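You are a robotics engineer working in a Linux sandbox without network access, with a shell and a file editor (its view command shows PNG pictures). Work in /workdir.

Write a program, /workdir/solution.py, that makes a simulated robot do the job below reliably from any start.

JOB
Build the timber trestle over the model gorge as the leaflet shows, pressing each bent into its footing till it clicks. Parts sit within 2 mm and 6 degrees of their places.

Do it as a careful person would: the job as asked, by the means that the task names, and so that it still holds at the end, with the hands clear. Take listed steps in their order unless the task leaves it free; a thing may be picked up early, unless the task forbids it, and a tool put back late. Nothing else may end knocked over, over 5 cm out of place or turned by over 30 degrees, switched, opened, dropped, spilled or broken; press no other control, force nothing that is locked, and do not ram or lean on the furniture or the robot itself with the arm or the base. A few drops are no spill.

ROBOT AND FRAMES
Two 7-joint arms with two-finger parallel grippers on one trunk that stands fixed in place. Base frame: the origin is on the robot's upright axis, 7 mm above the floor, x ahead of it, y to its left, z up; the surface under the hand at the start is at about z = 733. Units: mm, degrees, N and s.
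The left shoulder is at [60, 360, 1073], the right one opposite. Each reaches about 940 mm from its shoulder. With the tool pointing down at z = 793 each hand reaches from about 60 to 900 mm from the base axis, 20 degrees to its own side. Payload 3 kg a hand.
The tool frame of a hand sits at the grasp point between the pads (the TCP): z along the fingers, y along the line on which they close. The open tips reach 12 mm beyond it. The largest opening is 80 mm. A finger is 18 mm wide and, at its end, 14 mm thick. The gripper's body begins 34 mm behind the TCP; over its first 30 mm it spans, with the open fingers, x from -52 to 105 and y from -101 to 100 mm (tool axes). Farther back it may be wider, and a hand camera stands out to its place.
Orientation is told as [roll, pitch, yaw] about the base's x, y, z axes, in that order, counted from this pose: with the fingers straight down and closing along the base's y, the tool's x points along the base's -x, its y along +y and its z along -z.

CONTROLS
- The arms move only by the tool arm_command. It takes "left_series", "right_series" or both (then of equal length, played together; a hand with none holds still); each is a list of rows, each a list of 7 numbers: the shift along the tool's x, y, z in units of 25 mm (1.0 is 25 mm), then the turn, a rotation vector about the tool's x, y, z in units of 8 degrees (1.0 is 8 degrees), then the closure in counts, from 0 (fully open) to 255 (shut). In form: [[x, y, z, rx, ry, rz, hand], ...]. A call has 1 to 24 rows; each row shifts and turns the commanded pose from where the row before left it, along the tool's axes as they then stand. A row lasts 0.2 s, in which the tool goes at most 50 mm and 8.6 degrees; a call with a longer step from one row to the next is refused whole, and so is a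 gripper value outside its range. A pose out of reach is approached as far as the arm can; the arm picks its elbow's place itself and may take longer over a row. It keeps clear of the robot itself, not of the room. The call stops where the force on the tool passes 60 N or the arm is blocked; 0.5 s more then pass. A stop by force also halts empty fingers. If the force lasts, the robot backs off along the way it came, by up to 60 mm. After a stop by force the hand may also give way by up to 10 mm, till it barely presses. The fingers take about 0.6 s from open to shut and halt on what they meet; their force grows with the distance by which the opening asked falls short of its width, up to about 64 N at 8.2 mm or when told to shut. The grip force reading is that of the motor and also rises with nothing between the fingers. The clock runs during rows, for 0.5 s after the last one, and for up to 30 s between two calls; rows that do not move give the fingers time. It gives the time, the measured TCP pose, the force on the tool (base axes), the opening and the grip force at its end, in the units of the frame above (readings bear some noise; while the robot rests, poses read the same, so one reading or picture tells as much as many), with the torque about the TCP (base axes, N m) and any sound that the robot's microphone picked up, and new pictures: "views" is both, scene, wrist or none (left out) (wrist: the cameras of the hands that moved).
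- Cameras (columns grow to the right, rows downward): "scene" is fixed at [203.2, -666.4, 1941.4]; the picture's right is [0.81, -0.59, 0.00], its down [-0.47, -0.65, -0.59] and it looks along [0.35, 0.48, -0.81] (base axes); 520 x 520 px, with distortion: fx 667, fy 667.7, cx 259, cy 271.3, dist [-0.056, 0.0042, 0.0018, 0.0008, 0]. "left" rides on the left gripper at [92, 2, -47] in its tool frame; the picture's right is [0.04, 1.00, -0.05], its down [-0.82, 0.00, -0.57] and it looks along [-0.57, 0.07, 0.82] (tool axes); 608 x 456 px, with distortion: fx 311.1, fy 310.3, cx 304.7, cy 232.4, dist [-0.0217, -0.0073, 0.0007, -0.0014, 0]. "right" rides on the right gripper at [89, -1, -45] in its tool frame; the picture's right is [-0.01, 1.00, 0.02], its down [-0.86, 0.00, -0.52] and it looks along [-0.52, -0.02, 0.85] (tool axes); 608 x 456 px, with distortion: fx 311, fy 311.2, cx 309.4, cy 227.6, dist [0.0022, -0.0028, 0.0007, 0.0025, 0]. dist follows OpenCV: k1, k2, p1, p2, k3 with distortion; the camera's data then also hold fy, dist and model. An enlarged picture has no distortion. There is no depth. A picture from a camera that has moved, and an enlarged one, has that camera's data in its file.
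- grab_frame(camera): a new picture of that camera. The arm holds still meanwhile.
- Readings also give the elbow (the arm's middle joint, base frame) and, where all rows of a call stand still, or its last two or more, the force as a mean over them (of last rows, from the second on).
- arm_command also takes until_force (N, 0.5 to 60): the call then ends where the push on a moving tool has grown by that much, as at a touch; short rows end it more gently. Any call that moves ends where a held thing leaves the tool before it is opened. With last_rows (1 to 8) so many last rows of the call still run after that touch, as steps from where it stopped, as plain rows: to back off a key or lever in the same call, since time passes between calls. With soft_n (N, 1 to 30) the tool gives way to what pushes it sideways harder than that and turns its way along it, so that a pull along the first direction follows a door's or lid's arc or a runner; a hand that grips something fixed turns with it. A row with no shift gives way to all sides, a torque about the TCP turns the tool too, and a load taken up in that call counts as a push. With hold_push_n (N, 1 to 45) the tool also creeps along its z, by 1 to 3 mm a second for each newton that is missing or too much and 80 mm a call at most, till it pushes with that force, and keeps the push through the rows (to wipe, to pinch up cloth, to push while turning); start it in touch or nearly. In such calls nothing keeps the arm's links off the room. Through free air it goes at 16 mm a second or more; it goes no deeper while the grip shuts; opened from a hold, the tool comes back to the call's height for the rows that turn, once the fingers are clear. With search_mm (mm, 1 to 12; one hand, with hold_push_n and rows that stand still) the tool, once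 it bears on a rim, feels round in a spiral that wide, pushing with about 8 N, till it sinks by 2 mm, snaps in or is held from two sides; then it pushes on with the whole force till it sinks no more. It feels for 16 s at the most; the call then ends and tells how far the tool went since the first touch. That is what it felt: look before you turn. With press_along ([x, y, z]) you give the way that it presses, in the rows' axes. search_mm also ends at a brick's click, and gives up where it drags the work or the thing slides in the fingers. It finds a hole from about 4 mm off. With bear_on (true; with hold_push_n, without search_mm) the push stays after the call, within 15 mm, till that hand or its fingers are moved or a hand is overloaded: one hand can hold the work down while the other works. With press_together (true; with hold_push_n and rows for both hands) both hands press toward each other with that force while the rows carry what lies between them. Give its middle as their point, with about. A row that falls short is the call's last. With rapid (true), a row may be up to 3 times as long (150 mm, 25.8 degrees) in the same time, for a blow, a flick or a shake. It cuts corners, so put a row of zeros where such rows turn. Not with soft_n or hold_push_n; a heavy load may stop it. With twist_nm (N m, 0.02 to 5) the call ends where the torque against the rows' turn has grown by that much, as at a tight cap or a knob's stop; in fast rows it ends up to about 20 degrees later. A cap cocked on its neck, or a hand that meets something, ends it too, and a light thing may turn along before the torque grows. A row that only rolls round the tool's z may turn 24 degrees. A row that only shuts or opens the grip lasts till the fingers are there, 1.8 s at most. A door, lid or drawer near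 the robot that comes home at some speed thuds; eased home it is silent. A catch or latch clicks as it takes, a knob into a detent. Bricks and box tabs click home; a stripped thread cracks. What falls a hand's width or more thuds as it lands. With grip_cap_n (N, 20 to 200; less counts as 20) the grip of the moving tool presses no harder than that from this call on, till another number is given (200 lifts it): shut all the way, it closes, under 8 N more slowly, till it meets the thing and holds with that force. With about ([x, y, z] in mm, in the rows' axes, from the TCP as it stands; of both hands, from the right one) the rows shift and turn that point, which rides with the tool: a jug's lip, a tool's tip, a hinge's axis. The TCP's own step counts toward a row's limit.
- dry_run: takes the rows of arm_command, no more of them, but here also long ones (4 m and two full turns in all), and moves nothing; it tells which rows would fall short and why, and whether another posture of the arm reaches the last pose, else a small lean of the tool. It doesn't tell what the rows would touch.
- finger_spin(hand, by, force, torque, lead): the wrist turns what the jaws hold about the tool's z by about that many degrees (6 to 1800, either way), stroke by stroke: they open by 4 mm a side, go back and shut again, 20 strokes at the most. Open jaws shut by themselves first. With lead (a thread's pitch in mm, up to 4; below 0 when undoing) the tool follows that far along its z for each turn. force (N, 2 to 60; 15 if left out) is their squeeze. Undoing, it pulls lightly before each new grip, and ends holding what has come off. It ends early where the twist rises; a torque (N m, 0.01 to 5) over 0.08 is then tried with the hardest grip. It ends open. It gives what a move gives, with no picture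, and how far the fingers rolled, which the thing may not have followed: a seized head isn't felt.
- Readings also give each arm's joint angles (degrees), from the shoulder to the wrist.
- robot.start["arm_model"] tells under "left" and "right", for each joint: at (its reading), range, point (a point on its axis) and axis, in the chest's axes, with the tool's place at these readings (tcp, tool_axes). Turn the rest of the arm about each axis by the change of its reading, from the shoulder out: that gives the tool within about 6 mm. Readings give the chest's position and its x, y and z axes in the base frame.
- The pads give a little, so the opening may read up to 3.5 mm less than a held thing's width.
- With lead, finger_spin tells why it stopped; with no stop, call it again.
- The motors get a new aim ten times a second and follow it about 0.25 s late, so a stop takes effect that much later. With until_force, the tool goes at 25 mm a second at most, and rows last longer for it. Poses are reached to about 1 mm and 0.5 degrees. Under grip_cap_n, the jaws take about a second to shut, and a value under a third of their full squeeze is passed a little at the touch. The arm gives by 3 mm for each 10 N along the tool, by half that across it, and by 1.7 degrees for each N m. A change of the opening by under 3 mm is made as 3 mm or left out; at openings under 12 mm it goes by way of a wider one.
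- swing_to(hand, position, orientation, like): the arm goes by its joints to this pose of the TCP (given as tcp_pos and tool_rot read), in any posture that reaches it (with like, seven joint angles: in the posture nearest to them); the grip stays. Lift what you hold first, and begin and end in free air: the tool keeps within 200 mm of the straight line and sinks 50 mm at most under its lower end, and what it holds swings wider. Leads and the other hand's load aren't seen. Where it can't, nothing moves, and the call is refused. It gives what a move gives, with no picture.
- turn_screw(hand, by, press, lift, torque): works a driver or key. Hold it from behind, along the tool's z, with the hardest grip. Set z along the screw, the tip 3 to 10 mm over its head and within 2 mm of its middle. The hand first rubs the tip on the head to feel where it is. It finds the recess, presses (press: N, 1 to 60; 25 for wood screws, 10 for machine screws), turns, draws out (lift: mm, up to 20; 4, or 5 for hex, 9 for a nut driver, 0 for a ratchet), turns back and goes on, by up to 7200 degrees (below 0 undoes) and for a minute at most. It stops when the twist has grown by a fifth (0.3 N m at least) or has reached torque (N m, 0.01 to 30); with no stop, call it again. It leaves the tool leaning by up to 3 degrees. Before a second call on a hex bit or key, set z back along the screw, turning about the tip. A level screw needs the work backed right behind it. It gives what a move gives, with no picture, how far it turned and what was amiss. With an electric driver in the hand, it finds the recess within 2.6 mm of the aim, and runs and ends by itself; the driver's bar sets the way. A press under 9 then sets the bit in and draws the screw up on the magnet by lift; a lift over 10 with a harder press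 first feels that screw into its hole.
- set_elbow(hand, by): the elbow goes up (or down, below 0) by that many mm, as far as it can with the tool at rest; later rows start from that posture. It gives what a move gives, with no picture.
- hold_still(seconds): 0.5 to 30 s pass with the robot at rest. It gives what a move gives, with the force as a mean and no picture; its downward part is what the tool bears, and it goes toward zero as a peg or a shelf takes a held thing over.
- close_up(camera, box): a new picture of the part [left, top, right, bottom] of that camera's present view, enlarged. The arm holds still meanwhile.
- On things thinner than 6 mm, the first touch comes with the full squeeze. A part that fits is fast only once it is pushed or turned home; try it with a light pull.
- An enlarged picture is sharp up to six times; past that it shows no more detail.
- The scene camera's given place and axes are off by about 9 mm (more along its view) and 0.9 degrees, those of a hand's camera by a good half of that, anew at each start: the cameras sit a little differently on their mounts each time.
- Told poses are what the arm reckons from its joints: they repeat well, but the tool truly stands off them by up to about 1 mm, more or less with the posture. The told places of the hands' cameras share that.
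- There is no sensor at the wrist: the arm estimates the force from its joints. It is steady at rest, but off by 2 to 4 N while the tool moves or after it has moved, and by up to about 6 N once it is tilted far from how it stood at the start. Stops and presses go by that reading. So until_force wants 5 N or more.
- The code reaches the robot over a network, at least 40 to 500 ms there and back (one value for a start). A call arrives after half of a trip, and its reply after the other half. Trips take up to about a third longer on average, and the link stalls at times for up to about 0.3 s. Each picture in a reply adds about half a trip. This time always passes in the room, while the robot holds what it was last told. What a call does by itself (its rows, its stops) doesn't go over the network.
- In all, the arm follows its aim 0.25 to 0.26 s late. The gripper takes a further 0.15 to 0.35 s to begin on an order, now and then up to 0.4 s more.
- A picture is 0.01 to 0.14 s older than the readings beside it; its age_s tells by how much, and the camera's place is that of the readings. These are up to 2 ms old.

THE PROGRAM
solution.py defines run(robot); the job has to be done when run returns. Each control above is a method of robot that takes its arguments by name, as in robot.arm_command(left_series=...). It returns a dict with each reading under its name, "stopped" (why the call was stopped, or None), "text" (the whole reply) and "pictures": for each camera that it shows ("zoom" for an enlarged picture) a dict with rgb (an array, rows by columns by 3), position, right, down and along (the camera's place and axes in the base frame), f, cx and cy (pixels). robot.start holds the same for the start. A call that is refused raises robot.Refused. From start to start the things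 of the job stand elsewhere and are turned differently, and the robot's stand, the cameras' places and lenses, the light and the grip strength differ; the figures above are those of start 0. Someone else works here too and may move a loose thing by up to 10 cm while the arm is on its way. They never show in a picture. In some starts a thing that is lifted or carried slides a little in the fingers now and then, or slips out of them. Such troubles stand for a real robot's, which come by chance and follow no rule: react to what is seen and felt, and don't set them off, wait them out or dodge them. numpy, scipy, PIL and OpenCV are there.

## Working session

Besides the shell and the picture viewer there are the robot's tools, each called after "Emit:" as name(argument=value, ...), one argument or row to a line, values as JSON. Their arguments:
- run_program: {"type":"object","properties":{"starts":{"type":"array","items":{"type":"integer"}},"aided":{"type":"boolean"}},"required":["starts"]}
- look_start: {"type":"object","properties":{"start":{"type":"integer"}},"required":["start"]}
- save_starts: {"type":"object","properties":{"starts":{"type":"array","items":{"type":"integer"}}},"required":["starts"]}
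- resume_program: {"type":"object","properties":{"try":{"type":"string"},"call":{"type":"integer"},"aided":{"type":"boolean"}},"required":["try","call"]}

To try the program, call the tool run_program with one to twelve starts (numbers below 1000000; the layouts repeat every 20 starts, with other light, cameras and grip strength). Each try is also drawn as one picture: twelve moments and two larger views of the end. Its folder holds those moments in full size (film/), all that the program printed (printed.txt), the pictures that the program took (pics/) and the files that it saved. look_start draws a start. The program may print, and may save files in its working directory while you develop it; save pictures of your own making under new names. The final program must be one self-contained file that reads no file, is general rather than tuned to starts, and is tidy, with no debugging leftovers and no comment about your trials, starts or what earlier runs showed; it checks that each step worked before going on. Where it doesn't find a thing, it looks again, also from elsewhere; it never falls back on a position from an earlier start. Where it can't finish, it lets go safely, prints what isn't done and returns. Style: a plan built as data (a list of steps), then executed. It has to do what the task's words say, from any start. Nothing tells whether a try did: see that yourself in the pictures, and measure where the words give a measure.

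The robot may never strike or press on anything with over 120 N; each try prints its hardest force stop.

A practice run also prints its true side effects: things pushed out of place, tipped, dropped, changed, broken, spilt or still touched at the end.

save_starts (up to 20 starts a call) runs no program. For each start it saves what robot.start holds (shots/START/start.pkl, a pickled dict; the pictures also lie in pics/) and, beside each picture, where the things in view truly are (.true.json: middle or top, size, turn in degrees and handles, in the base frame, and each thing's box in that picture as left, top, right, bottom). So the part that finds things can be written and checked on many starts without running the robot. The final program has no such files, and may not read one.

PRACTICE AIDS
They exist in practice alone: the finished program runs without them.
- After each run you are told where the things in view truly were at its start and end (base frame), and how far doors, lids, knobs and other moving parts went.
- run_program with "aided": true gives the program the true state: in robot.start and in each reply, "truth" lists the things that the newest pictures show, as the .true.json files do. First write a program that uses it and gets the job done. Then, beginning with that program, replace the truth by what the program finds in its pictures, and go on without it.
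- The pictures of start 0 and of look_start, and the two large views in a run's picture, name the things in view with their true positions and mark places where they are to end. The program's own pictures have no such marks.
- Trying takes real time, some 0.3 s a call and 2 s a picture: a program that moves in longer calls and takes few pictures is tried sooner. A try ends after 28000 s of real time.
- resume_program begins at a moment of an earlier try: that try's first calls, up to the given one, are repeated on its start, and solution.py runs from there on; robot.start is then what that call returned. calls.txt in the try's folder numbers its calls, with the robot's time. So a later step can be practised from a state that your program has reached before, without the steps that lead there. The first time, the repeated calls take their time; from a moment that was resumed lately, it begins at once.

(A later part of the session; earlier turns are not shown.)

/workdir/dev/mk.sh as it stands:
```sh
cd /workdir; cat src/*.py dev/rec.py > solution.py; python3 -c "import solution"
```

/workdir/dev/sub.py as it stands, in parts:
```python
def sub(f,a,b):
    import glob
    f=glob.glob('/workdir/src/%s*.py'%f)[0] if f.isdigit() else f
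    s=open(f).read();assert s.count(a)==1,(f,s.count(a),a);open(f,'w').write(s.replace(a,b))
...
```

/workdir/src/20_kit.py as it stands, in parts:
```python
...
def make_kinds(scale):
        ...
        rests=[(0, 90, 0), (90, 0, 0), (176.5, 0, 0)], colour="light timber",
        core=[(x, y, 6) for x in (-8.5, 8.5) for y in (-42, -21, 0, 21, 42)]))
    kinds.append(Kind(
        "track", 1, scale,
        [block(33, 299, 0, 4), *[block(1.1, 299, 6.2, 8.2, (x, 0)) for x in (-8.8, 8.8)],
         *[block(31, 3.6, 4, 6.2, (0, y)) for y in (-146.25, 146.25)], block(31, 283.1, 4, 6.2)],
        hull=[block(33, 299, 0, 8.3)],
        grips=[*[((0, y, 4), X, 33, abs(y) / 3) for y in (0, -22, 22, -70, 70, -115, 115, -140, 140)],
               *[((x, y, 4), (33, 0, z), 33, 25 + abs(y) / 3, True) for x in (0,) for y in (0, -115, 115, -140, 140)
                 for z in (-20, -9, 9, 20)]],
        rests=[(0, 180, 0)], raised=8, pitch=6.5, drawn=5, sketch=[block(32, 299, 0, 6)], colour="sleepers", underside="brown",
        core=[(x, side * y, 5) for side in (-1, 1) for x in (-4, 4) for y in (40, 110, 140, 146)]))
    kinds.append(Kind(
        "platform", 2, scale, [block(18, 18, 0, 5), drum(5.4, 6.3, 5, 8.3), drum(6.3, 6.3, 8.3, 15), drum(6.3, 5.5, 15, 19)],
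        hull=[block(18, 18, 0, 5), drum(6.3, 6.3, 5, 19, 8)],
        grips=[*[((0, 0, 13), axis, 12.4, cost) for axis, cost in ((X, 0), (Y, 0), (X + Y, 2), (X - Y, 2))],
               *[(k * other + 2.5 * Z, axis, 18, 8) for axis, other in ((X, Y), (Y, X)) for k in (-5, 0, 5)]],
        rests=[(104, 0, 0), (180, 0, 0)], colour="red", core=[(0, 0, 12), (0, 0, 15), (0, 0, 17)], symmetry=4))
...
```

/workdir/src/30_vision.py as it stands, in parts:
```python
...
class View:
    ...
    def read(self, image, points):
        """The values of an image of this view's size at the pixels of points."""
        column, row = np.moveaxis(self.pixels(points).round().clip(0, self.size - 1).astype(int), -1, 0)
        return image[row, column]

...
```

```bash
cd /workdir && python3 - <<'E'
exec(open('/workdir/dev/sub.py').read())
sub('20','''*[((x, y, 4), (33, 0, z), 33, 25 + abs(y) / 3, True) for x in (0,) for y in (0, -115, 115, -140, 140)
                 for z in (-20, -9, 9, 20)]],''','''*[((0, y, 4), (33, 0, z), 33, 25 + abs(y) / 3, True) for y in (0, -115, 115, -140, 140)
                 for z in (-20, -9, 9, 20)]],''')
E
cat src/80_build.py
```

```text
# ---------------------------------------------------------------- building

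# Shifts with which a part is offered to its place, one after the other.
OFFERS = ((0, 0), (0, 0), (0, 0), (-0.6, 0.5), (0.6, -0.5), (-0.6, -0.5), (0.6, 0.5))


class Builder(Surveyor):
    """Takes the parts and builds them in."""

    def __init__(self, robot):
        super().__init__(robot)
        self.plan, self.tried, self.setbacks = [], [], 0
        self.held, self.shaken = None, False

    # Taking, carrying and setting down

    def first_possible(self, grasps):
        """The cheapest of the grasps that the arm can go through with. Those like one already tried cost more."""
        for grasp in grasps:
            grasp.price += sum(20 * np.all(np.less(gap(grasp.take, take), (3, 12))) for take in self.tried)
        for grasp in sorted(grasps, key=lambda grasp: grasp.price):
            above = shift(z=100) @ grasp.take
            self.make_room(grasp.arm)
            if grasp.arm.can_follow(above, grasp.take, above, shift(z=40) @ grasp.put, shift(z=-8) @ grasp.put):
                say('  GRASP', grasp.part.kind.name, grasp.arm.name, round(grasp.price), 'rough' * grasp.rough, 'from', grasp.part.middle.round(), round(lean(grasp.part.at)), grasp.arm.attitude(grasp.take).round(), grasp.arm.attitude(grasp.put).round(), round(grasp.width), round(grasp.opening - grasp.width), 'to', grasp.goal[:3, 3].round(), round(lean(grasp.goal)))
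                return grasp
            say('     dry run failed', round(grasp.price))
        return None

    def look_again(self, grasp):
        """From just above a part, check that it is still there and refine its pose."""
        arm, part, kind = grasp.arm, grasp.part, grasp.part.kind
        covers, relief = self.site.covers(part), self.site.relief(part)
        arm.set_opening(FULL_OPENING)
        for rise in (50, 100, 160):
            tool = shift(z=rise) @ grasp.take
            if relief.clearance(apply(tool, finger_points(FULL_OPENING)), 4) < 3 or (rise > 100 and not arm.can_follow(tool)):
                continue
            self.travel(arm, tool)
            view = arm.shoot(part.corners, 12)
            if view.sees(apply(part.at, kind.core), covers).mean() > 0.2:
                turn = np.degrees(1 / kind.shape.radius)
                at, fit = fit_part(kind, [view], part.at, (1, 1, 0.3, 0.2 * turn, 0.2 * turn, turn),
                                   (2.5, 1.5, 1, 0.6), covers, tries=3, lengthwise=3)
                say('   pregrasp', rise, fit.values[:6], round(fit.score, 2))
                if fit.score < 0.45:
                    part.doubt = FAR
                    raise Setback("it is no longer where it was")
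                part.at = at
                return

    def pick(self, grasp):
        arm = grasp.arm
        grasp.part.sure = False
        self.tried.append(grasp.take)
        self.look_again(grasp)
        take = grasp.take
        way = unit((0, 0, 1) - take[2, 1] * take[:3, 1])
        arm.move_fingers(grasp.opening)
        arm.settle(pose(22 * way) @ take)
        if not arm.go(pose(20 * way) @ take, take, step=4, rest=1, until_force=9):
            arm.go(pose(50 * way) @ arm.aim)
            raise Setback("the fingers met something")
        arm.move_fingers(0)
        say('   closed', apply(inverse(take), arm.at[:3, 3]), arm.opening, round(grasp.width, 1), arm.force)
        grasp.usual_hold = grasp.hold = grasp.hold @ pose(apply(inverse(take), arm.at[:3, 3]) * (1, 0, 1))
        if not grasp.holds() or not arm.go(shift(z=14) @ arm.aim, step=4, until_force=18):
            arm.move_fingers(max(grasp.opening, arm.opening + 2 * RELEASE_GAP))
            arm.go(pose(50 * way) @ arm.aim, step=15)
            raise Setback("it did not come up with the fingers")
        self.held = grasp
        self.check_hold()

    def check_hold(self):
        grasp = self.held
        grasp.part.at = grasp.arm.at @ inverse(grasp.hold)
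        if not grasp.holds():
            raise Setback("it slipped in the fingers")

    def carry(self, rise):
        """Bring the part over its goal, with room to spare in case it turns in the fingers."""
        grasp, part = self.held, self.held.part
        load = apply(inverse(grasp.hold), part.kind.skin)
        load = np.concatenate([apply(turned(y=angle), load) for angle in (-6, 6)])
        self.travel(grasp.arm, shift(z=rise + part.kind.shape.radius / 10) @ grasp.put, load, part)
        self.check_hold()

    def release(self):
        """Ease the grip, open the fingers and lift them off; then shut them, to feel that the part has stayed behind."""
        grasp, arm, part = self.held, self.held.arm, self.held.part
        part.at = arm.at @ inverse(grasp.hold)
        clear = max(50, part.corners[:, 2].max() + 30 - arm.at[2, 3])
        for opening in (arm.opening + 1.3, max(grasp.width, arm.opening) + 2 * RELEASE_GAP):
            arm.move_fingers(opening)
            say('     opened', round(opening, 1), arm.opening)
        arm.go(*[shift(z=rise) @ arm.aim for rise in (3, 8, 14, 22, 34, clear)])
        arm.move_fingers(0)
        if not arm.empty:
            raise Setback("it clings to a finger")
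        self.held = None

    def hand_over(self):
        """Hold the part on end, for the other hand to take it from its far side."""
        site, giver, part = self.site, self.held.arm, self.held.part
        self.carry(0)
        taker, relief, back = self.other(giver), site.relief(part), shift(z=-100)
        spot = pose(free_spot(site, relief, [taker, giver], part.kind) + (0, 0, FINGER_TIP), site.at[:3, :3])
        ways = [way for way in ways_to_hold(part, [taker], relief) if gap(way.take, giver.at)[0] > 55]
        for grasp in plan_grasps(site, relief, ways, [(0, spot @ twin) for twin in part.kind.twins]):
            corners = self.route(taker, grasp.take @ back, but=part)
            if corners and taker.can_follow(*corners, grasp.take):
                break
        else:
            raise Setback("the other hand cannot get to it")
        self.busy.add(taker)
        taker.set_opening(FULL_OPENING)
        taker.go(*corners, rest=1)
        if taker.go(grasp.take, step=5, rest=2, until_force=9):
            taker.move_fingers(0)
        say('   HANDOVER', giver.at[:3, 3], giver.attitude(giver.at), giver.force, taker.at[:3, 3], taker.attitude(taker.at), taker.force, taker.opening, grasp.hold[:3, 3], round(grasp.price), gap(taker.at, grasp.take))
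        if grasp.holds():
            self.held = grasp
        spare = self.other(self.held.arm)
        spare.move_fingers(FULL_OPENING)
        spare.go(spare.aim @ back, step=20)
        if spare is taker:
            raise Setback("the other hand did not get hold of it")

    def set_down(self):
        """Put the part on the table; by way of the other hand, if its goal is in the air."""
        if self.held.goal[2, 3] > self.site.table + HANDOVER_HEIGHT - 1:
            self.hand_over()
        grasp = self.held
        self.carry(12)
        grasp.arm.settle(shift(z=10) @ grasp.put)
        grasp.arm.lower(grasp.put, 6)
        say('   set down', grasp.arm.at[:3, 3] - grasp.put[:3, 3], grasp.arm.opening)
        self.release()
        grasp.part.askew = False

    def draw_clear(self, part):
        """Set the shut fingers on a part that lies too awkwardly to be gripped, and draw it aside."""
        for arm, start, end in plan_drags(self.site, self.arms, part):
            self.make_room(arm)
            if arm.can_follow(shift(z=100) @ start, start, end):
                arm.set_opening(0)
                self.travel(arm, shift(z=15) @ start)
                if arm.lower(start, 6, 5):
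                    arm.go(shift(z=arm.aim[2, 3] - start[2, 3]) @ end, step=1.8, hold_push_n=7)
                    say('   DRAG', start[:3, 3], end[:3, 3], arm.at[:3, 3], arm.attitude(arm.at), arm.force)
                    arm.aim = arm.at
                arm.go(shift(z=45) @ arm.aim, step=12)
                return

    def let_go(self):
        """Lower whatever the hand still has onto a free spot. If it is gone, it will be looked for below the hand."""
        if not self.held:
            return
        site, grasp, arm, part = self.site, self.held, self.held.arm, self.held.part
        part.at, part.doubt, self.shaken = arm.at @ inverse(grasp.hold), FAR, True
        arm.move_fingers(0)
        if arm.empty:
            self.held = None
            return
        relief, load = site.relief(part), apply(inverse(grasp.hold), part.kind.skin)
        spot = free_spot(site, relief, sorted(self.arms, key=lambda other: other is not arm), part.kind)
        tools = [(price, goal @ grasp.hold) for price, goal in resting_goals(site, spot, part)]
        tools = [(price + arm.effort(tool) + crowding(site, relief, arm, shift(z=2) @ tool, [(0, grasp.width)])[0], tool)
                 for price, tool in tools]
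        tools = (tool for price, tool in sorted(tools, key=lambda option: option[0])
                 if price < DEAREST and self.route(arm, shift(z=30) @ tool, load + (0, 0, 15), part))
        tool = next(tools, tool_pose(spot + (0, 0, max(FINGER_TIP, load[:, 2].max()))))
        self.travel(arm, shift(z=30) @ tool, load + (0, 0, 15), part)
        arm.lower(tool, 6)
        self.release()
        part.doubt = NEAR

    # Building in

    def see_hold(self):
        """Measure where the part in the fingers is against the gorge, and so how it is held; if enough of it shows."""
        self.check_hold()
        grasp, arm, part, kind = self.held, self.held.arm, self.held.part, self.held.part.kind
        views, covers = self.views_under(arm, part), self.site.covers(part)
        turn = np.degrees(1 / min(kind.shape.radius, 50))

        def fit_held(hold):
            return fit_part(kind, views, arm.at @ inverse(hold), (1.5, 0.7, 1.5, 0.6 * turn, 2 * turn, 0.8 * turn),
                            (3, 2, 1.2, 0.7, 0.5), covers, pivot=arm.at @ shift(z=PAD_MIDDLE))

        at, fit = fit_held(grasp.usual_hold)
        if sum(fit.counts) < 60:
            say('   hidden', fit.counts)
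            return
        slides = np.random.default_rng(0).normal(size=(50, 6)) * (1, 0, 0.6, 0, turn, 0) * np.c_[np.linspace(1.5, 7, 50)]
        holds = [*(roll @ grasp.hold for roll in kind.rolls), *(grasp.hold @ nudged(np.eye(4), slide) for slide in slides)]
        for k, hold in enumerate(holds):
            if fit.score < 0.72 - 0.004 * k:
                other_at, other = fit_held(hold)
                if other.score > max(fit.score + 0.05, 0.48) and other.evidence > fit.evidence + 12:
                    at, fit, grasp.usual_hold = other_at, other, inverse(other_at) @ arm.at
                    say('     slid', k, round(fit.score, 2))
        say('   in hand', (D := inverse(arm.at) @ at @ grasp.hold)[:3, 3], spin_of(D), np.round(fit.scores, 2), fit.counts, 'off', at[:3, 3] - grasp.goal[:3, 3], spin_of(at @ inverse(grasp.goal)))
        if fit.score < 0.42:
            raise Setback("it cannot be made out in the fingers")
        part.at, grasp.hold = at, inverse(at) @ arm.at

    def line_up(self, height):
        """Bring the part to a height over its goal, as the cameras see the two."""
        grasp, arm = self.held, self.held.arm
        for _ in range(4):
            before = grasp.put
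            self.see_hold()
            if np.all(np.less(gap(shift(z=height) @ grasp.put, arm.at), (1.5, 1))) and gap(before, grasp.put)[0] < 0.6:
                return
            room, _ = crowding(self.site, self.site.relief(grasp.part), arm, shift(z=1.5) @ grasp.put, [(0, grasp.width + 2)])
            if arm.effort(grasp.put, 718) + room == np.inf:
                raise Setback("it has slid too far in the fingers")
            if gap(grasp.put, arm.at)[1] > 4:
                self.carry(height + 6)
            else:
                arm.settle(shift(z=height) @ grasp.put)

    def seat(self, step):
        """Lower the part into its place. Each try allows for how the last ones strayed. True if it has gone in."""
        grasp, arm, depth = self.held, self.held.arm, step.depth * self.site.scale
        self.carry(depth + 8)
        self.clicks.clear()
        stray = np.zeros(2)
        for tries, offer in enumerate(OFFERS, 1):
            self.line_up(depth + 2)
            target = shift(*(offer - stray)) @ grasp.put
            arm.lower(target, 6)
            stray += ((arm.at - target)[:2, 3].clip(-1.5, 1.5) - stray) / min(tries, 2)
            say('   touch', arm.at[:3, 3] - target[:3, 3], spin_of(arm.at @ inverse(target)), arm.force, len(self.clicks))
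            if depth - 2.2 < arm.at[2, 3] - target[2, 3] < depth + 1:
                arm.lower(target, 11)
                say('   again', arm.at[:3, 3] - target[:3, 3], spin_of(arm.at @ inverse(target)), arm.force, len(self.clicks))
            if self.clicks:
                return True
            self.see_hold()
            aside, above = grasp.part.misfit(grasp.goal, 30)
            if above < depth - 1.3 and aside < (2 if above < 1 else 1.3):
                return True
            arm.go(shift(z=depth + 7) @ arm.aim, step=2, rest=3)
        return False

    def press_home(self, bent):
        """Press on the top of a bent with the shut fingers, held straight down."""
        top = apply(bent.at, (0, 0, bent.kind.shape.high[2] + FINGER_TIP))
        options = [(arm, tool_pose(top, heading(bent.at) + yaw)) for arm in self.arms for yaw in (0, 180)]
        arm, tool = min(options, key=lambda one: one[0].effort(one[1]) + np.dot(gap(one[1], one[0].aim), (0.02, 0.03)))
        arm.set_opening(0)
        self.travel(arm, shift(z=12) @ tool)
        arm.settle(shift(z=4) @ tool)
        arm.press(tool)
        arm.go(shift(z=45) @ arm.aim, step=12)

    def sits_right(self, part, arm):
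        """Look from two sides whether a built part under that hand is in its place."""
        site, kind, turn = self.site, part.kind, np.degrees(1 / part.kind.shape.radius)
        arm.move_fingers(FULL_OPENING)
        views = self.views_under(arm, part)
        at, fit = fit_part(kind, views, part.at, (1, 1, 1, turn, turn, turn), (2.5, 1.5, 0.8, 0.5), site.covers(part), 8)
        tint = site.search(kind, views, askew=True, but=part).rate(at[None])[0]
        misfit = [*Part(kind, at).misfit(part.at), gap(at, part.at)[1]]
        say('   CHECK', fit.values[:6], np.round(fit.scores, 2), np.round(misfit, 2), round(tint, 2))
        return fit.score > 0.45 and tint > 0.12 and np.all(np.less(misfit, (2.5, 1.8, 5)))

    # The actions of the plan. Each returns whether its step is done.

    def clear(self, step):
        """Move the loose parts of a kind to a free spot, if the trestle would later keep the hands from them."""
        site, kind = self.site, self.site.kinds[step.part]
        fits = [other for other in self.plan if other.action == "fit"]
        standing = [Part(site.kinds[other.part], site.place(other)) for other in fits[:fits.index(replace(step, action="fit"))]]

        def near(part):
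            return min(np.linalg.norm((part.middle - other.middle)[:2]) for other in standing) < 150

        if not site.lacks(kind) and all(part.fit.score > 0.6 and not near(part) for part in site.loose(kind)):
            return True
        for part in filter(near, self.locate(kind, kind.count)):
            later = min((grasp.price for grasp in plan_moves(site, self.arms, part, site.place(step), standing)), default=DEAREST)
            if grasp := self.first_possible(plan_detours(site, site.relief(part), self.arms, part, later - 10)):
                self.pick(grasp)
                self.set_down()
                return False
        return True

    def fit(self, step):
        """Take a part of the right kind and build it in; if need be, first put it where it is easier to take.

        After a setback all loose ones are looked for, and one that has come to lie on the gorge is taken first.
        What a part may have shaken as it fell or jammed is checked again. A part that cannot be gripped is looked
        for anew; if it is found there once more, it is drawn clear.
        """
        site, kind, goal = self.site, self.site.kinds[step.part], self.site.place(step)
        parts = self.locate(kind, site.unbuilt(kind) if self.setbacks else 1)
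        if self.shaken and not any(map(site.over_gorge, parts)):
            self.shaken = False
            for check in step.beside:
                self.execute(check)
            return self.fit(step)
        parts = [part for part in parts if site.over_gorge(part)] or parts
        grasp = self.first_possible([grasp for part in parts for grasp in plan_moves(site, self.arms, part, goal)])
        if not grasp:
            if confirmed := [part for part in parts if site.mistakes(part) and not site.over_gorge(part)]:
                self.draw_clear(confirmed[0])
            site.mistaken += parts
            site.parts = [part for part in site.parts if part not in parts]
            raise Setback("no hand could take it as it lay")
        self.pick(grasp)
        if gap(grasp.goal, goal)[0] > 1:
            self.set_down()
            return False
        if not self.seat(step):
            raise Setback("it does not go in")
        self.release()
        grasp.part.at, grasp.part.built = grasp.goal, True
        return True

    def press(self, step):
        """Press a bent into its footing until it clicks. If no click is heard, look whether it is home."""
        for _ in range(2):
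            if (bent := self.site.built_in(step)) and not self.clicks:
                self.press_home(bent)
        return bool(bent and self.clicks) or self.check(step)

    def check(self, step):
        """Look whether a part sits in its place, if need be a second time from elsewhere. Fit it anew if not."""
        part = self.site.built_in(step)
        if not part:
            self.fit(step)
            return False
        above = part.middle + (0, 0, part.kind.shape.middle[2] + 65)
        looks = [(arm, tool_pose(above, heading(self.site.at) + yaw, -8)) for arm in self.arms for yaw in (0, -35, 35)]
        looks.sort(key=lambda look: look[0].effort(look[1]))
        looks[:0] = [(arm, arm.aim) for arm in self.arms if np.linalg.norm(arm.aim[:3, 3] - above) < 45]
        for arm, tool in looks[:2]:
            if tool is not arm.aim:
                self.travel(arm, tool)
            if self.sits_right(part, arm):
                return True
        part.built, part.askew = False, True
        raise Setback("it does not sit right")

    def execute(self, step):
        say('STEP', step)
        self.tried, self.setbacks, troubled = [], 0, False
        for _ in range(20):
            try:
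                if troubled:
                    self.let_go()
                    self.follow_board()
                    troubled = False
                if np.linalg.norm(self.site.drift * (1, 1, 0, 0, 0, 2)) > 0.9:
                    say('   CREPT', self.site.drift)
                    self.site.move(nudged(self.site.at, self.site.drift))
                if getattr(self, step.action)(step):
                    return
            except Setback as setback:
                print(f"Setback ({step}): {setback}.")
                self.setbacks, troubled = self.setbacks + 1, True
        raise Failure(f"it was not possible to {step}")

    def build(self):
        self.find_gorge()
        say('gorge', self.site.at[:3, 3], heading(self.site.at), self.site.scale, [round(s.weight ** .5, 2) for s in self.sightings])
        self.plan = make_plan(self.read_leaflet())
        self.site.find_clutter(self.survey())
        while self.plan:
            self.execute(self.plan[0])
            del self.plan[0]

    def withdraw(self):
        """Put down what is still held, and take the hands clear."""
        for _ in range(3):
            with suppress(Setback, Failure):
                self.let_go()
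        for arm in list(self.busy):
            with suppress(Setback):
                self.park(arm)


def run(robot):
    builder = Builder(robot)
    try:
        builder.build()
        print("The trestle is built.")
    except (Setback, Failure) as failure:
        print(f"Stopped: {failure}. Not done: {'; '.join(map(str, builder.plan)) or 'the whole trestle'}.")
    finally:
        builder.withdraw()
```

```bash
cd /workdir && cat src/60_grasp.py; cat dev/rs.py dev/drop.py; cat dev/cn.sh; ls runs | tail -20
```

```text
# ---------------------------------------------------------------- choosing grasps

# Where on the pads (tool x, z) a grip's point may lie, and the price of that.
PAD_SPOTS = (((0, 3), 0), ((0, 6), 1), ((0, 8.5), 3), ((-3.5, 6.5), 2.5), ((3.5, 6.5), 2.5),
             ((-5.5, 8.5), 6), ((5.5, 8.5), 6), ((-7, 10), 10), ((7, 10), 10))
# Angles by which the closing fingers may turn a part that cannot be taken squarely.
TWISTS = (-45, -30, -15, 15, 30, 45)
# Room between each open finger and the part, and its price.
GAPS = ((6.0, 0), (4.0, 1.5), (2.5, 5), (1.6, 14))
RELEASE_GAP = 2.5
# The price of coming within (sideways, vertical) mm of something.
FINGER_ROOM = (((0, 0.6), np.inf), ((1, 0.6), 25), ((2, 0.6), 6), ((4, 0.6), 2), ((0, 2), 2.5))
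BODY_ROOM = (((3, 2), np.inf), ((7, 5), 15), ((14, 12), 5))
CLUTTER_ROOM = (((0, -40), 60), ((4, 0), 30), ((14, 10), 12))
DETOUR_PRICE, DEAREST = 30, 250
HANDOVER_HEIGHT = 220.0
DRAG_LENGTH = 40.0


@lru_cache(None)
def finger_points(opening):
    return skin(finger_solids(opening), 3)


@lru_cache(None)
def body_points(arm):
    return skin(body_solids(arm.mount), 9)


@lru_cache(None)
def hand_shape(arm, opening):
    return Shape(finger_solids(opening) + body_solids(arm.mount), drawn=0)


@dataclass
class Grasp:
    """hold: the tool's pose in the part's frame; twist: how the part turns as it is gripped; goal: where it goes."""
    price: float
    arm: Arm
    part: Part
    hold: np.ndarray
    twist: np.ndarray
    width: float
    opening: float
    rough: bool
    goal: np.ndarray = None
    usual_hold: np.ndarray = None

    @property
    def take(self):
        return self.part.at @ self.twist @ self.hold

    @property
    def put(self):
        return self.goal @ self.hold

    def holds(self):
        return self.arm.opening > 3 if self.rough else -3.6 < self.arm.opening - self.width < 2


def ways_to_hold(part, arms, relief, rough=False):
    """Grasps on a part as it lies, priced by its grips alone. Rough ones twist it or take it by its corners."""
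    up = part.at[2, :3]
    pads = [(price, turned(y=angle) @ shift(-x, 0, -depth))
            for angle in range(-70, 71, 5) for (x, depth), price in PAD_SPOTS]
    for grip, angle in itertools.product(part.kind.grips, (0, *TWISTS)):
        if rough != (grip.corners or angle != 0) or abs(angle) * grip.width > (0 if grip.corners else 950):
            continue
        twist = pose(grip.point) @ turned(*angle * up) @ pose(-grip.point)
        room = [relief.clearance(apply(part.at @ T, part.kind.skin), 0) for T in (twist, np.eye(4))]
        if abs(grip.axis @ up) > 0.8 or room[0] < min(room[1], 0) - 1:
            continue
        span = (grip.width + 18 * np.sin(np.radians(abs(angle)))) / np.cos(np.radians(angle))
        for y in (grip.axis, -grip.axis):
            z = unit((up @ y) * y - up)
            frame = pose(grip.point, np.c_[np.cross(y, z), y, z])
            for (price, pad), arm in itertools.product(pads, arms):
                yield Grasp(grip.cost + price + 0.5 * abs(angle), arm, part, frame @ pad, twist, grip.width, span, rough)


def nearness(relief, points, room):
    total = 0
    for (margin, lift), price in room:
        if total < np.inf and relief.clearance(points, margin) < lift:
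            total += price
    return total


def crowding(site, relief, arm, tool, openings):
    """The price of a tool pose by what the hand comes near to, and the best of the openings (price, mm) there."""
    body = apply(tool, body_points(arm))
    price, best = nearness(relief, body, BODY_ROOM), (np.inf, FULL_OPENING)
    for extra, opening in openings:
        if price + extra < best[0]:
            best = min(best, (price + extra + nearness(relief, apply(tool, finger_points(opening)), FINGER_ROOM), opening))
    return best[0] + (best[0] < np.inf and nearness(site.clutter, body, CLUTTER_ROOM)), best[1]


def plan_grasps(site, relief, ways, goals, limit=DEAREST):
    """The cheapest of the ways to hold a part that take it from where it is to one of the goals (price, pose)."""
    options, grasps = list(ways), []
    extras, places = (np.array(column) for column in zip(*goals))
    totals = np.zeros((len(options), len(goals)))
    for arm in {grasp.arm for grasp in options}:
        some = [k for k, grasp in enumerate(options) if grasp.arm is arm]
        takes, holds = (np.reshape([getattr(options[k], name) for k in some], (-1, 1, 4, 4)) for name in ("take", "hold"))
        totals[some] = np.c_[[options[k].price for k in some]] + arm.effort(takes) + extras + arm.effort(places @ holds)
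    for k in np.argsort(totals.min(1)):
        grasp, arm = options[k], options[k].arm
        if totals[k].min() >= limit:
            break
        start, grasp.opening = crowding(site, relief, arm, grasp.take, [
            (extra, grasp.opening + 2 * room) for room, extra in GAPS if grasp.opening + 2 * room < FULL_OPENING])
        if (start + totals[k].min() >= limit
                or hand_shape(arm, grasp.width).distance(apply(inverse(grasp.hold), grasp.part.kind.skin)).min() < -0.8):
            continue
        grasp.price, release = limit, [(0, min(grasp.width + 2 * RELEASE_GAP, FULL_OPENING))]
        for n in np.argsort(totals[k]):
            if start + totals[k, n] < grasp.price:
                price = start + totals[k, n] + crowding(site, relief, arm, places[n] @ grasp.hold, release)[0]
                if price < grasp.price:
                    grasp.price, grasp.goal = price, places[n]
        if grasp.price < limit:
            grasps = sorted([*grasps, grasp], key=lambda one: one.price)[:40]
            limit = grasps[-1].price if len(grasps) == 40 else limit
    return grasps


def free_spot(site, relief, arms, kind):
    """A spot in front of the board with room for a part and the fingers; in reach of both arms, or else the first."""
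    radius = kind.shape.radius
    patch = apply(pose(turn=site.at[:3, :3]), grid((0, 0, 0), (25 + (radius if radius < 100 else 25), 25 + radius, 0), 5))
    spots = grid((site.point(-255, 0)[0], 0, site.table), (70, 300, 0), 10)
    tools = np.array([pose(spot) @ DOWN for spot in spots])
    for spot in spots[np.lexsort([0.4 * np.abs(spots[:, 1]) - spots[:, 0], *[~arm.reaches(tools) for arm in arms[::-1]]])]:
        if relief.clearance(spot + patch, 4) > -1 and site.clutter.clearance(grid(spot, (130, 130, 0), 10), 4) > -40:
            return spot
    raise Failure("there is no room to set a part down")


def resting_goals(site, spot, part):
    """Poses (price, pose) on a spot, from which the part falls upright, or else onto a side; the track, onto its top."""
    kind, up = part.kind, part.at[2, :3]
    spot = pose(spot, site.at[:3, :3])
    goals = []
    for rest in kind.rests:
        upright = rest is kind.rests[0]
        x, y, z = np.ptp(apply(rest, kind.hull.corners), axis=0)
        for face in [rest] if upright else [rest @ twin for twin in kind.twins]:
            angle = np.degrees(np.arccos(np.clip(face[2, :3] @ up, -1, 1)))
            if angle > 110 or (lean(rest) > min(110, lean(part.at) + 45) and not kind.pitch):
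                continue
            for fall in np.arange(0, min(angle + 1, 0.9 * np.degrees(np.arctan2(min(x, y), z))), 7.5):
                tipped = kind.grounded(face @ turned(*fall * unit(np.cross(up, face[2, :3]))))
                goals += [(DETOUR_PRICE * (1 if upright else 3.5) + 0.4 * fall + 2 * abs(np.sin(np.radians(yaw))),
                           spot @ turned(z=yaw) @ tipped) for yaw in range(0, 360, 180 if kind.shape.radius > 100 else 45)]
    return goals


def plan_detours(site, relief, arms, part, limit):
    """The cheapest grasps that take a part to a free spot, or hold an overturned track on end for the other hand."""
    if limit <= DETOUR_PRICE:
        return []
    nearest = sorted(arms, key=lambda arm: np.linalg.norm(arm.shoulder - part.middle))
    spot = free_spot(site, relief, nearest, part.kind)
    goals = resting_goals(site, spot, part)
    grasps = plan_grasps(site, relief, ways_to_hold(part, arms, relief), goals, limit)
    if (limit := grasps[0].price + 5 if grasps else limit) > DETOUR_PRICE + 20:
        grasps += plan_grasps(site, relief, ways_to_hold(part, arms, relief, rough=True), goals, limit)
    for arm in arms if part.kind.pitch and lean(part.at) > 110 else ():
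        on_end = shift(spot[0], 0, site.table + HANDOVER_HEIGHT) @ turned(x=90 * arm.side)
        goals = [(DETOUR_PRICE, on_end @ twin) for twin in part.kind.twins]
        grasps += plan_grasps(site, relief, ways_to_hold(part, [arm], relief), goals, limit)
    return sorted(grasps, key=lambda grasp: grasp.price)


def plan_drags(site, arms, part):
    """Ways (arm, from, to) to draw a part by its top along a free path to where it has more room; the best first."""
    relief, points = site.relief(part), apply(part.at, part.kind.skin)
    top = points[np.linalg.norm((points - part.middle)[:, :2], axis=1) < 10, 2].max()
    floor, drags = min(relief.clearance(points, 0), 0) - 1, []
    for azimuth in heading(site.at) + np.arange(0, 360, 30):
        way = apply(turned(z=azimuth), (DRAG_LENGTH, 0, 0))
        if min(relief.clearance(points + share * way, 0) for share in np.linspace(0.2, 1, 9)) < floor:
            continue
        cramped = sum(min(relief.clearance(some + way, margin), 0) < floor for margin in (4, 10, 16, 22)
                      for some in np.array_split(points[np.argsort(part.kind.skin[:, 1])], 6))
        for arm, yaw, pitch in itertools.product(arms, range(0, 360, 45), (0, -25, 25)):
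            tool = tool_pose((*part.middle[:2], top), azimuth + yaw, pitch) @ shift(9 * np.sign(pitch), 0, -FINGER_TIP)
            ends = tool, pose(way) @ tool
            price = sum(arm.effort(T) + crowding(site, relief, arm, T, [(0, 0)])[0] for T in ends)
            drags.append((price + 5 * cramped + 4 * abs(np.sin(np.radians(yaw))) + way[0] / 20, arm, *ends))
    return [drag[1:] for drag in sorted(drags, key=lambda drag: drag[0]) if drag[0] < DEAREST]


def plan_moves(site, arms, part, goal, standing=()):
    """Grasps for a part: straight to its goal, or to a free spot where that is easier. Other parts may be standing."""
    relief = site.relief(part, standing)
    grasps = plan_grasps(site, relief, ways_to_hold(part, arms, relief), [(0, goal @ twin) for twin in part.kind.twins])
    grasps += plan_detours(site, relief, arms, part, grasps[0].price + 5 if grasps else DEAREST)
    return sorted(grasps, key=lambda grasp: grasp.price)



# ---- resume harness: RS=(run dir, picture number whose site is restored, text of first step, number of steps, hook)
def _resume(robot):
    d,n,first,count,hook=RS
    L=_pk.load(open(f'/workdir/runs/{d}/log.pkl','rb'));V=L['views']
    st=dict(robot.hold_still(seconds=.5));st['chest position']=[0,0,1073];st['arm_model']={k:dict(point=[[60,360*s,0]]) for k,s in (('left',1),('right',-1))}
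    st['pictures']={k:robot.grab_frame(camera=k)['pictures'][k] for k in ('left','right')}
    robot.start=st
    b=Builder(robot)
    for a in b.arms:
        e=[e for e in V[:n] if e['arm']==a.name][-1];a.correction,a.grey=e['correction'],e['grey'];a.set_opening(a.opening)
    b.busy={a for a in b.arms if gap(a.at,a.park)[0]>20}
    at,s,leaf,parts=V[n-1]['site'];S=b.site=Site(at,s);S.leaflet=Shape(leaf,drawn=0);S.ground=S.lay_ground()
    S.parts=[Part(S.kinds[k],T,Fit(np.zeros(6),[.8],[500]),built=bu) for k,T,bu in parts]
    S.clutter=Relief(np.kron(L['clutter'].astype(np.float32),np.ones((3,3)))[:1100,:1500])
    plan=b.plan=make_plan([(-29,50),(29,-50)]);k=[str(p) for p in plan].index(first)
    try:
        if hook: hook(b)
        for step in plan[k:k+count]: b.execute(step)
        print('done')
    except (Setback,Failure) as f: print('FAILED',f)
    finally: b.withdraw()
_run=_resume

# ---- dev stress test: drop the track at random poses, let the program recover
class _Again(Exception): pass
_seat=Builder.seat
def _hook(b):
    rnd=np.random.default_rng(SEED);step=next(s for s in b.plan if str(s).startswith('fit the track'))
    def seat(self,st):
        if st.part!='track': return _seat(self,st)
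        g=self.held;S=self.site
        for _ in range(30):
            g.goal=pose(S.point(rnd.uniform(*XR),rnd.uniform(-90,30),rnd.uniform(115,135)),S.at[:3,:3])@turned(z=rnd.normal()*8)@turned(y=rnd.uniform(-35,35))@pose(turn=S.at[:3,:3].T@_G[0][:3,:3])
            if g.arm.reaches(g.put) and S.relief(g.part).clearance(apply(g.put,body_points(g.arm)),7)>0: break
        self.carry(0);g.arm.set_opening(45)
        say('DROP',apply(inverse(S.at),g.goal[:3,3]),lean(g.goal));g.arm.follow([g.arm.aim]*3);g.arm.go(shift(z=40)@g.arm.aim)
        raise _Again
    _G=[None]
    def seat2(self,st): _G[0]=self.held.goal;return seat(self,st)
    Builder.seat=seat2
    for k in range(N):
        try: b.execute(step)
        except _Again: b.let_go();b.follow_board()
    Builder.seat=_seat
RS=('053_start132',182,'fit the track in the middle',2,_hook)
# cn.sh RUNDIR pic_from pic_to : call numbers
awk -v a=$2 -v b=$3 '/close_up/{n++} n>=a && n<=b {printf "%s %s%s; ", $1, substr($4,1,3), ($4=="close_up"? n : "")}' /workdir/runs/$1/calls.txt; echo
051_start124
051_start125
051_start126
051_start127
051_start128
051_start129
052_start130
052_start131
052_start132
052_start133
052_start134
052_start135
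052_start136
052_start137
052_start138
052_start139
053_start132
054_start132
055_start132
056_start132
```

```bash
cd /workdir && grep -n "DROP\|Setback\|FAILED\|DRAG" runs/056_start132/log.txt | cut -c1-160 | tail -30; cat runs/056_start132/printed.txt | cut -c1-150 | tail -30; wc -l runs/056_start132/calls.txt; cat dev/lg.sh
```

```text
76:[ 37 1568] !! Setback (fit the track in the middle): no hand could take it as it lay.
85:[ 49 1695] !! Setback (fit the track in the middle): stopped in row 11 (left hand): the held thing left the tool; the commanded pose is now the measured one.
110:[ 63 1802] !! Setback (fit the track in the middle): no hand could take it as it lay.
115:[ 74 1927]    DRAG [580.31  35.05 752.58] [577.57  74.96 752.58] [579.3  72.4 753.8] [-0.2  -0.01  3.8 ] [-1.   0.3  6.6]
116:[ 74 1930] !! Setback (fit the track in the middle): no hand could take it as it lay.
122:[ 85 2017] !! Setback (fit the track in the middle): no hand could take it as it lay.
126:[ 96 2124]    DRAG [579.62  69.23 752.62] [557.29 102.42 752.62] [559.5  99.8 753.6] [ -0.24  -0.16 -11.2 ] [ 2.1 -0.7  8.3]
127:[ 96 2126] !! Setback (fit the track in the middle): no hand could take it as it lay.
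151:[112 2368] DROP [-120.21  -68.72  114.41] 16.63806614325745
183:[127 2506] DROP [-33.97 -79.26 116.75] 30.635529211234765
214:[142 2669] !! Setback (fit the track in the middle): stopped in row 2 (right hand): the force on the tool passed its limit at 69 N (the readings are from af
222:[148 2759] !! Setback (fit the track in the middle): stopped in row 3 (right hand): the force on the tool passed its limit at 73 N (the readings are from af
230:[154 2857] !! Setback (fit the track in the middle): stopped in row 3 (right hand): the force on the tool passed its limit at 70 N (the readings are from af
238:[160 2963] !! Setback (fit the track in the middle): stopped in row 3 (right hand): the force on the tool passed its limit at 70 N (the readings are from af
259:[170 3188] DROP [-85.29  11.45 117.94] 23.791706452764007
291:[185 3340] DROP [-109.8   -26.68  120.92] 22.373870551302733
323:[200 3516] DROP [-77.48   4.14 110.48] 21.607325624702174
351:[214 3680] !! Setback (fit the track in the middle): no hand could take it as it lay.
355:[225 3832] !! Setback (fit the track in the middle): no hand could take it as it lay.
359:[236 3998] !! Setback (fit the track in the middle): no hand could take it as it lay.
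364:[247 4177] !! Setback (fit the track in the middle): no hand could take it as it lay.
368:[258 4347] !! Setback (fit the track in the middle): no hand could take it as it lay.
372:[269 4506] !! Setback (fit the track in the middle): no hand could take it as it lay.
376:[280 4662] !! Setback (fit the track in the middle): no hand could take it as it lay.
381:[291 4837] !! Setback (fit the track in the middle): no hand could take it as it lay.
385:[302 4987] !! Setback (fit the track in the middle): no hand could take it as it lay.
389:[313 5127] !! Setback (fit the track in the middle): no hand could take it as it lay.
393:[324 5260] !! Setback (fit the track in the middle): no hand could take it as it lay.
398:[335 5404] !! Setback (fit the track in the middle): no hand could take it as it lay.
399:[335 5415] !! FAILED DEV TIME LIMIT
Setback (fit the track in the middle): stopped in row 7 (left hand): the held thing left the tool; the commanded pose is now the measured one.
Setback (fit the track in the middle): no hand could take it as it lay.
Setback (fit the track in the middle): stopped in row 11 (left hand): the held thing left the tool; the commanded pose is now the measured one.
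Setback (fit the track in the middle): no hand could take it as it lay.
Setback (fit the track in the middle): no hand could take it as it lay.
Setback (fit the track in the middle): no hand could take it as it lay.
Setback (fit the track in the middle): no hand could take it as it lay.
Setback (fit the track in the middle): stopped in row 2 (right hand): the force on the tool passed its limit at 69 N (the readings are from after the 
Setback (fit the track in the middle): stopped in row 3 (right hand): the force on the tool passed its limit at 73 N (the readings are from after the 
Setback (fit the track in the middle): stopped in row 3 (right hand): the force on the tool passed its limit at 70 N (the readings are from after the 
Setback (fit the track in the middle): stopped in row 3 (right hand): the force on the tool passed its limit at 70 N (the readings are from after the 
Setback (fit the track in the middle): no hand could take it as it lay.
Setback (fit the track in the middle): no hand could take it as it lay.
Setback (fit the track in the middle): no hand could take it as it lay.
Setback (fit the track in the middle): no hand could take it as it lay.
Setback (fit the track in the middle): no hand could take it as it lay.
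Setback (fit the track in the middle): no hand could take it as it lay.
Setback (fit the track in the middle): no hand could take it as it lay.
Setback (fit the track in the middle): no hand could take it as it lay.
Setback (fit the track in the middle): no hand could take it as it lay.
Setback (fit the track in the middle): no hand could take it as it lay.
Setback (fit the track in the middle): no hand could take it as it lay.
Setback (fit the track in the middle): no hand could take it as it lay.
FAILED DEV TIME LIMIT
1982 runs/056_start132/calls.txt
#!/bin/sh
# lg.sh RUNDIR_OR_START FROM TO : compact log between picture numbers
d=$(ls -d /workdir/runs/*_start$1 2>/dev/null | tail -1); [ -z "$d" ] && d=$1
grep -v -e 'dry run' -e settle -e align -e '  press' $d/log.txt | sed 's/  */ /g; s/\[ /[/g; s/ \]/]/g' | awk -v a=${2:-0} -v b=${3:-9999} '{n=substr($1,2)+0; if(n>=a&&n<=b)print}' | cut -c1-${4:-220}
```

```bash
cd /workdir && sh dev/lg.sh 132 196 226 200; awk '{print $1,$2,$3,$4}' runs/056_start132/calls.txt | awk '$2>3505 && $2<3560' | head -30; grep -n "TIME LIMIT" -B3 -A3 dev/rec.py
```

```text
[197 3468] CHECK [-0.13 0.31 0.15 -0.02 -0.05 -0.09] [0.89 0.86] [0.34 0.17 0.1] 0.9
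[197 3468] STEP check the stringer on the right
[197 3478] watcher [-179.39 172.26 268.63] [-31.11 -13.52 -41.85]
[199 3485] CHECK [-0.48 -0.19 0.19 0.94 -0.08 0.29] [0.8 0.8] [0.48 0.97 0.99] 0.9
[199 3493] GRASP track left 58 from [593. 95. 754.] 6 [4. -6. -95.] [4. 0. -89.] 31 12 to [708. 125. 833.] 0
[200 3498] pregrasp 50 [-0.03 0.18 0.08 -0.01 -0.01 0.03] 0.78
[200 3508] closed [0.55 -0.48 0.39] 29.4 30.7 [-0.5 2.2 0.2]
[200 3516] DROP [-77.48 4.14 110.48] 21.607325624702174
[200 3518] ** MOVE left None heard: thud [642.5 -7.7 881.5] [642.73 -7.69 881.79] [6.52 -20.95 -82.45] [-0.7 3.1 -0.4] 44.5 [47.1, 33.7, -14.2, 105.4, -19.8, 29.8, -30.3] []
[202 3533] board [0.34 0.46 0.] 0.03 0.93
[202 3533] STEP fit the track in the middle
[205 3568] found track[657, 131, 755]L147:0.88 platf[556, -70, 742]L1:0.72 platf[677, 314, 757]L0:0.67
[208 3616] found track[657, 131, 755]L147:0.91
[208 3616] STEP check the stringer on the left
[208 3633] no route right 1133 [631. -34. 1133.] 7
[208 3633] no route right 1110 [631. -34. 1133.] 7
[208 3633] no route right 1070 [631. -34. 1133.] 7
[208 3634] no route right 1131 [638. -39. 1131.] 7
[208 3634] no route right 1110 [638. -39. 1131.] 7
[208 3634] no route right 1070 [638. -39. 1131.] 7
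[208 3635] watcher [-130.08 -246.61 293.63] [29.1 -5.29 59.69]
[210 3643] CHECK [-0.11 -0.06 0.28 -0.04 -0.22 -0.1] [0.89 0.95] [0.11 0.36 0.24] 0.89
[210 3643] STEP check the stringer in the middle
[210 3652] watcher [-322.85 -262.04 323.63] [22.34 -19.28 30.03]
[212 3660] CHECK [-0.13 0.33 0.15 -0.02 -0.09 -0.1] [0.86 0.89] [0.35 0.18 0.14] 0.9
[212 3660] STEP check the stringer on the right
[212 3666] unwind left [328. 469. 1071.] [6. -54. -24. 160. -21. 72. -3.] [-23. -49. 1. 161. 1. 68. -23.] None []
[212 3671] watcher [-179.39 172.26 268.63] [-31.11 -13.52 -41.85]
[214 3678] CHECK [-0.46 -0.15 0.19 0.9 -0.08 0.28] [0.81 0.81] [0.46 0.93 0.95] 0.91
[214 3680] !! Setback (fit the track in the middle): no hand could take it as it lay.
[216 3698] board [0.03 -0.01 0.] 0.04 0.91
[222 3775] found track[657, 131, 756]L147:0.88 platf[556, -70, 742]L0:0.74 platf[677, 314, 757]L1:0.79
[225 3830] found track[657, 132, 755]L147:0.89
[225 3832] !! Setback (fit the track in the middle): no hand could take it as it lay.
1446 3506.5 s dry_run
1447 3511.7 s arm_command
1448 3512.2 s close_up
1449 3513.1 s dry_run
1450 3518.1 s arm_command
1451 3518.6 s close_up
1452 3519.5 s dry_run
1453 3524.5 s arm_command
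1454 3525.1 s close_up
1455 3543.0 s dry_run
1456 3548.1 s arm_command
1457 3548.7 s close_up
1458 3549.4 s dry_run
1459 3555.2 s arm_command
1460 3558.4 s arm_command
1461 3559.0 s close_up
1462 3559.8 s dry_run
28-    _note(self,reply);self.text=reply['text'];self.stopped=reply.get('stopped');self.joints=[reply[n+'_joint angles'] for n in ('left','right')],[reply[n+'_elbow'] for n in ('left','right')];self.heard=' '.join(l for l in self.text.splitlines() if l.startswith('heard'))
29-Arm.note=_rec_note
30-def _rec_follow(self,poses,**o):
31:    if _time.time()-_T0>_LIMIT and not _OUT: _OUT.append(1);raise Failure('DEV TIME LIMIT')
32-    try: return _follow(self,poses,**o)
33-    finally:
34-        self.most=max(getattr(self,'most',0),self.wound)
```

```bash
cd /workdir && head -3 runs/056_start132/log.txt | cut -c1-200; sed -n 570,582p runs/056_start132/calls.txt | cut -c1-150; head -574 runs/056_start132/calls.txt | grep -c close_up; grep -c close_up runs/056_start132/calls.txt; tail -2 runs/056_start132/calls.txt | cut -c1-200; cat dev/rec.py | head -60
```

```text
[  0 1156] STEP fit the track in the middle
[  3 1175]    found track[501, -10, 737]L0:0.76 platf[567, -72, 742]L1:0.78
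[  3 1182]   GRASP track left 15  from [501. -10. 737.] 0 [  0.  -0. -87.] [  0.   0. -87.] 31 12 to [726. 107. 833.] 0
570 1304.1 s arm_command
571 1304.6 s close_up
572 1305.5 s dry_run
573 1309.9 s arm_command
574 1310.4 s close_up
575 1312.2 s hold_still
576 1312.7 s grab_frame
577 1313.5 s grab_frame
578 1314.8 s dry_run
579 1320.7 s arm_command
580 1322.7 s arm_command
581 1323.2 s close_up
582 1324.0 s dry_run
148
483
1981 5299.6 s arm_command
1982 5301.4 s arm_command

# ---- development recorder (not part of the final program)
import pickle as _pk, time as _time
np.set_printoptions(precision=2,suppress=True,linewidth=200)
_LIMIT=5400;_OUT=[];_LOG=[];_TXT=[];_B=[];_T0=_time.time()
def say(*a): _TXT.append(f'[{len(_LOG):3} {_time.time()-_T0:4.0f}] '+' '.join(map(str,a)))
_print=print
def print(*a): say('!!',*a);_print(*a)
_shoot=Arm.shoot
def _rec_shoot(self,*a,**k):
    b=self.at;v=_shoot(self,*a,**k);s=_B[0].site
    _LOG.append(dict(arm=self.name,told=v.told,f=v.f,centre=v.centre,at=self.at,opening=self.opening,correction=self.correction,grey=v.grey,fits=[],truth=_TR[-1],
        site=s and (s.at,s.scale,s.leaflet and s.leaflet.solids,[(p.kind.name,p.at,p.built) for p in s.parts])))
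    v.number=len(_LOG)
    return v
Arm.shoot=_rec_shoot
_fit_edges=fit_edges
def fit_edges(sights,poses_of,*a,**k):
    f=_fit_edges(sights,poses_of,*a,**k)
    for (v,shape,_),T in zip(sights,poses_of(f.values)):
        if hasattr(v,'number'): _LOG[v.number-1]['fits'].append((shape.radius,T,f.score))
    return f
_init=Surveyor.__init__
def _rec_init(self,robot): _B.append(self);_init(self,robot)
Surveyor.__init__=_rec_init
_follow=Arm.follow;_note=Arm.note
def _rec_note(self,reply):
    _note(self,reply);self.text=reply['text'];self.stopped=reply.get('stopped');self.joints=[reply[n+'_joint angles'] for n in ('left','right')],[reply[n+'_elbow'] for n in ('left','right')];self.heard=' '.join(l for l in self.text.splitlines() if l.startswith('heard'))
Arm.note=_rec_note
def _rec_follow(self,poses,**o):
    if _time.time()-_T0>_LIMIT and not _OUT: _OUT.append(1);raise Failure('DEV TIME LIMIT')
    try: return _follow(self,poses,**o)
    finally:
        self.most=max(getattr(self,'most',0),self.wound)
        if self.stopped and 'as was asked' not in self.stopped or not self.stopped and (gap(self.at,poses[-1])[0]>6 and len(poses)>2) or self.heard and 'snap' not in self.heard or 'short' in self.text or 'leant' in self.text or 'something' in self.text:
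            say('   ** MOVE',self.name,self.stopped,self.heard,self.at[:3,3],poses[-1][:3,3],self.attitude(poses[-1]),self.force,self.opening,self.joints[0][self.side<0],[l for l in self.text.splitlines() if 'short' in l or 'leant' in l or 'something' in l])
_unwind=Arm.unwind
def _rec_unwind(self):
    j,a=self.joints[0][self.side<0],self.at[:3,3].round();_unwind(self);say('     unwind',self.name,a,np.round(j),np.round(self.joints[0][self.side<0]),self.stopped,[l for l in self.text.splitlines() if 'leant' in l or 'something' in l])
Arm.unwind=_rec_unwind
Arm.follow=_rec_follow
_find=Site.find_parts
def _rec_find(self,*a,**k):
    r=_find(self,*a,**k);say('   found',*[f'{p.kind.name[:5]}{p.middle.round().astype(int).tolist()}L{lean(p.at):.0f}:{p.fit.score:.2f}' for p in r]);return r
Site.find_parts=_rec_find
_run=run
_TR=[None]
class _Proxy:
    def __init__(s,r): s.r=r
    def __getattr__(s,n): return getattr(s.r,n)
    def close_up(s,**k):
        x=s.r.close_up(**k);_TR.append(x.get('truth'));return x
def run(robot):
    robot=_Proxy(robot)
    try: _run(robot)
    except Exception:
        import traceback;print(traceback.format_exc())
    finally:
        s=_B[0].site
        _pk.dump(dict(views=_LOG,truth=robot.start.get('truth'),extra=None,clutter=s and s.clutter.heights[::3,::3].astype(np.float16)),open('log.pkl','wb'))
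```

```bash
cd /workdir && sh dev/cn.sh 056_start132 347 351
```

```text
1490 clo347; 1491 dry; 1492 arm; 1493 dry; 1494 dry; 1495 arm; 1496 clo348; 1497 arm; 1498 arm; 1499 arm; 1500 arm; 1501 arm; 1502 dry; 1503 arm; 1504 arm; 1505 arm; 1506 arm; 1507 dry; 1508 arm; 1509 arm; 1510 clo349; 1511 dry; 1512 arm; 1513 clo350; 1514 dry; 1515 arm; 1516 clo351; 1517 dry; 1518 arm; 
```

```bash
cd /workdir && sh dev/mk.sh && wc -l solution.py && df -h /workdir | tail -1
```

```text
2328 solution.py
/dev/vda        252G   11G   71G  13% /
```

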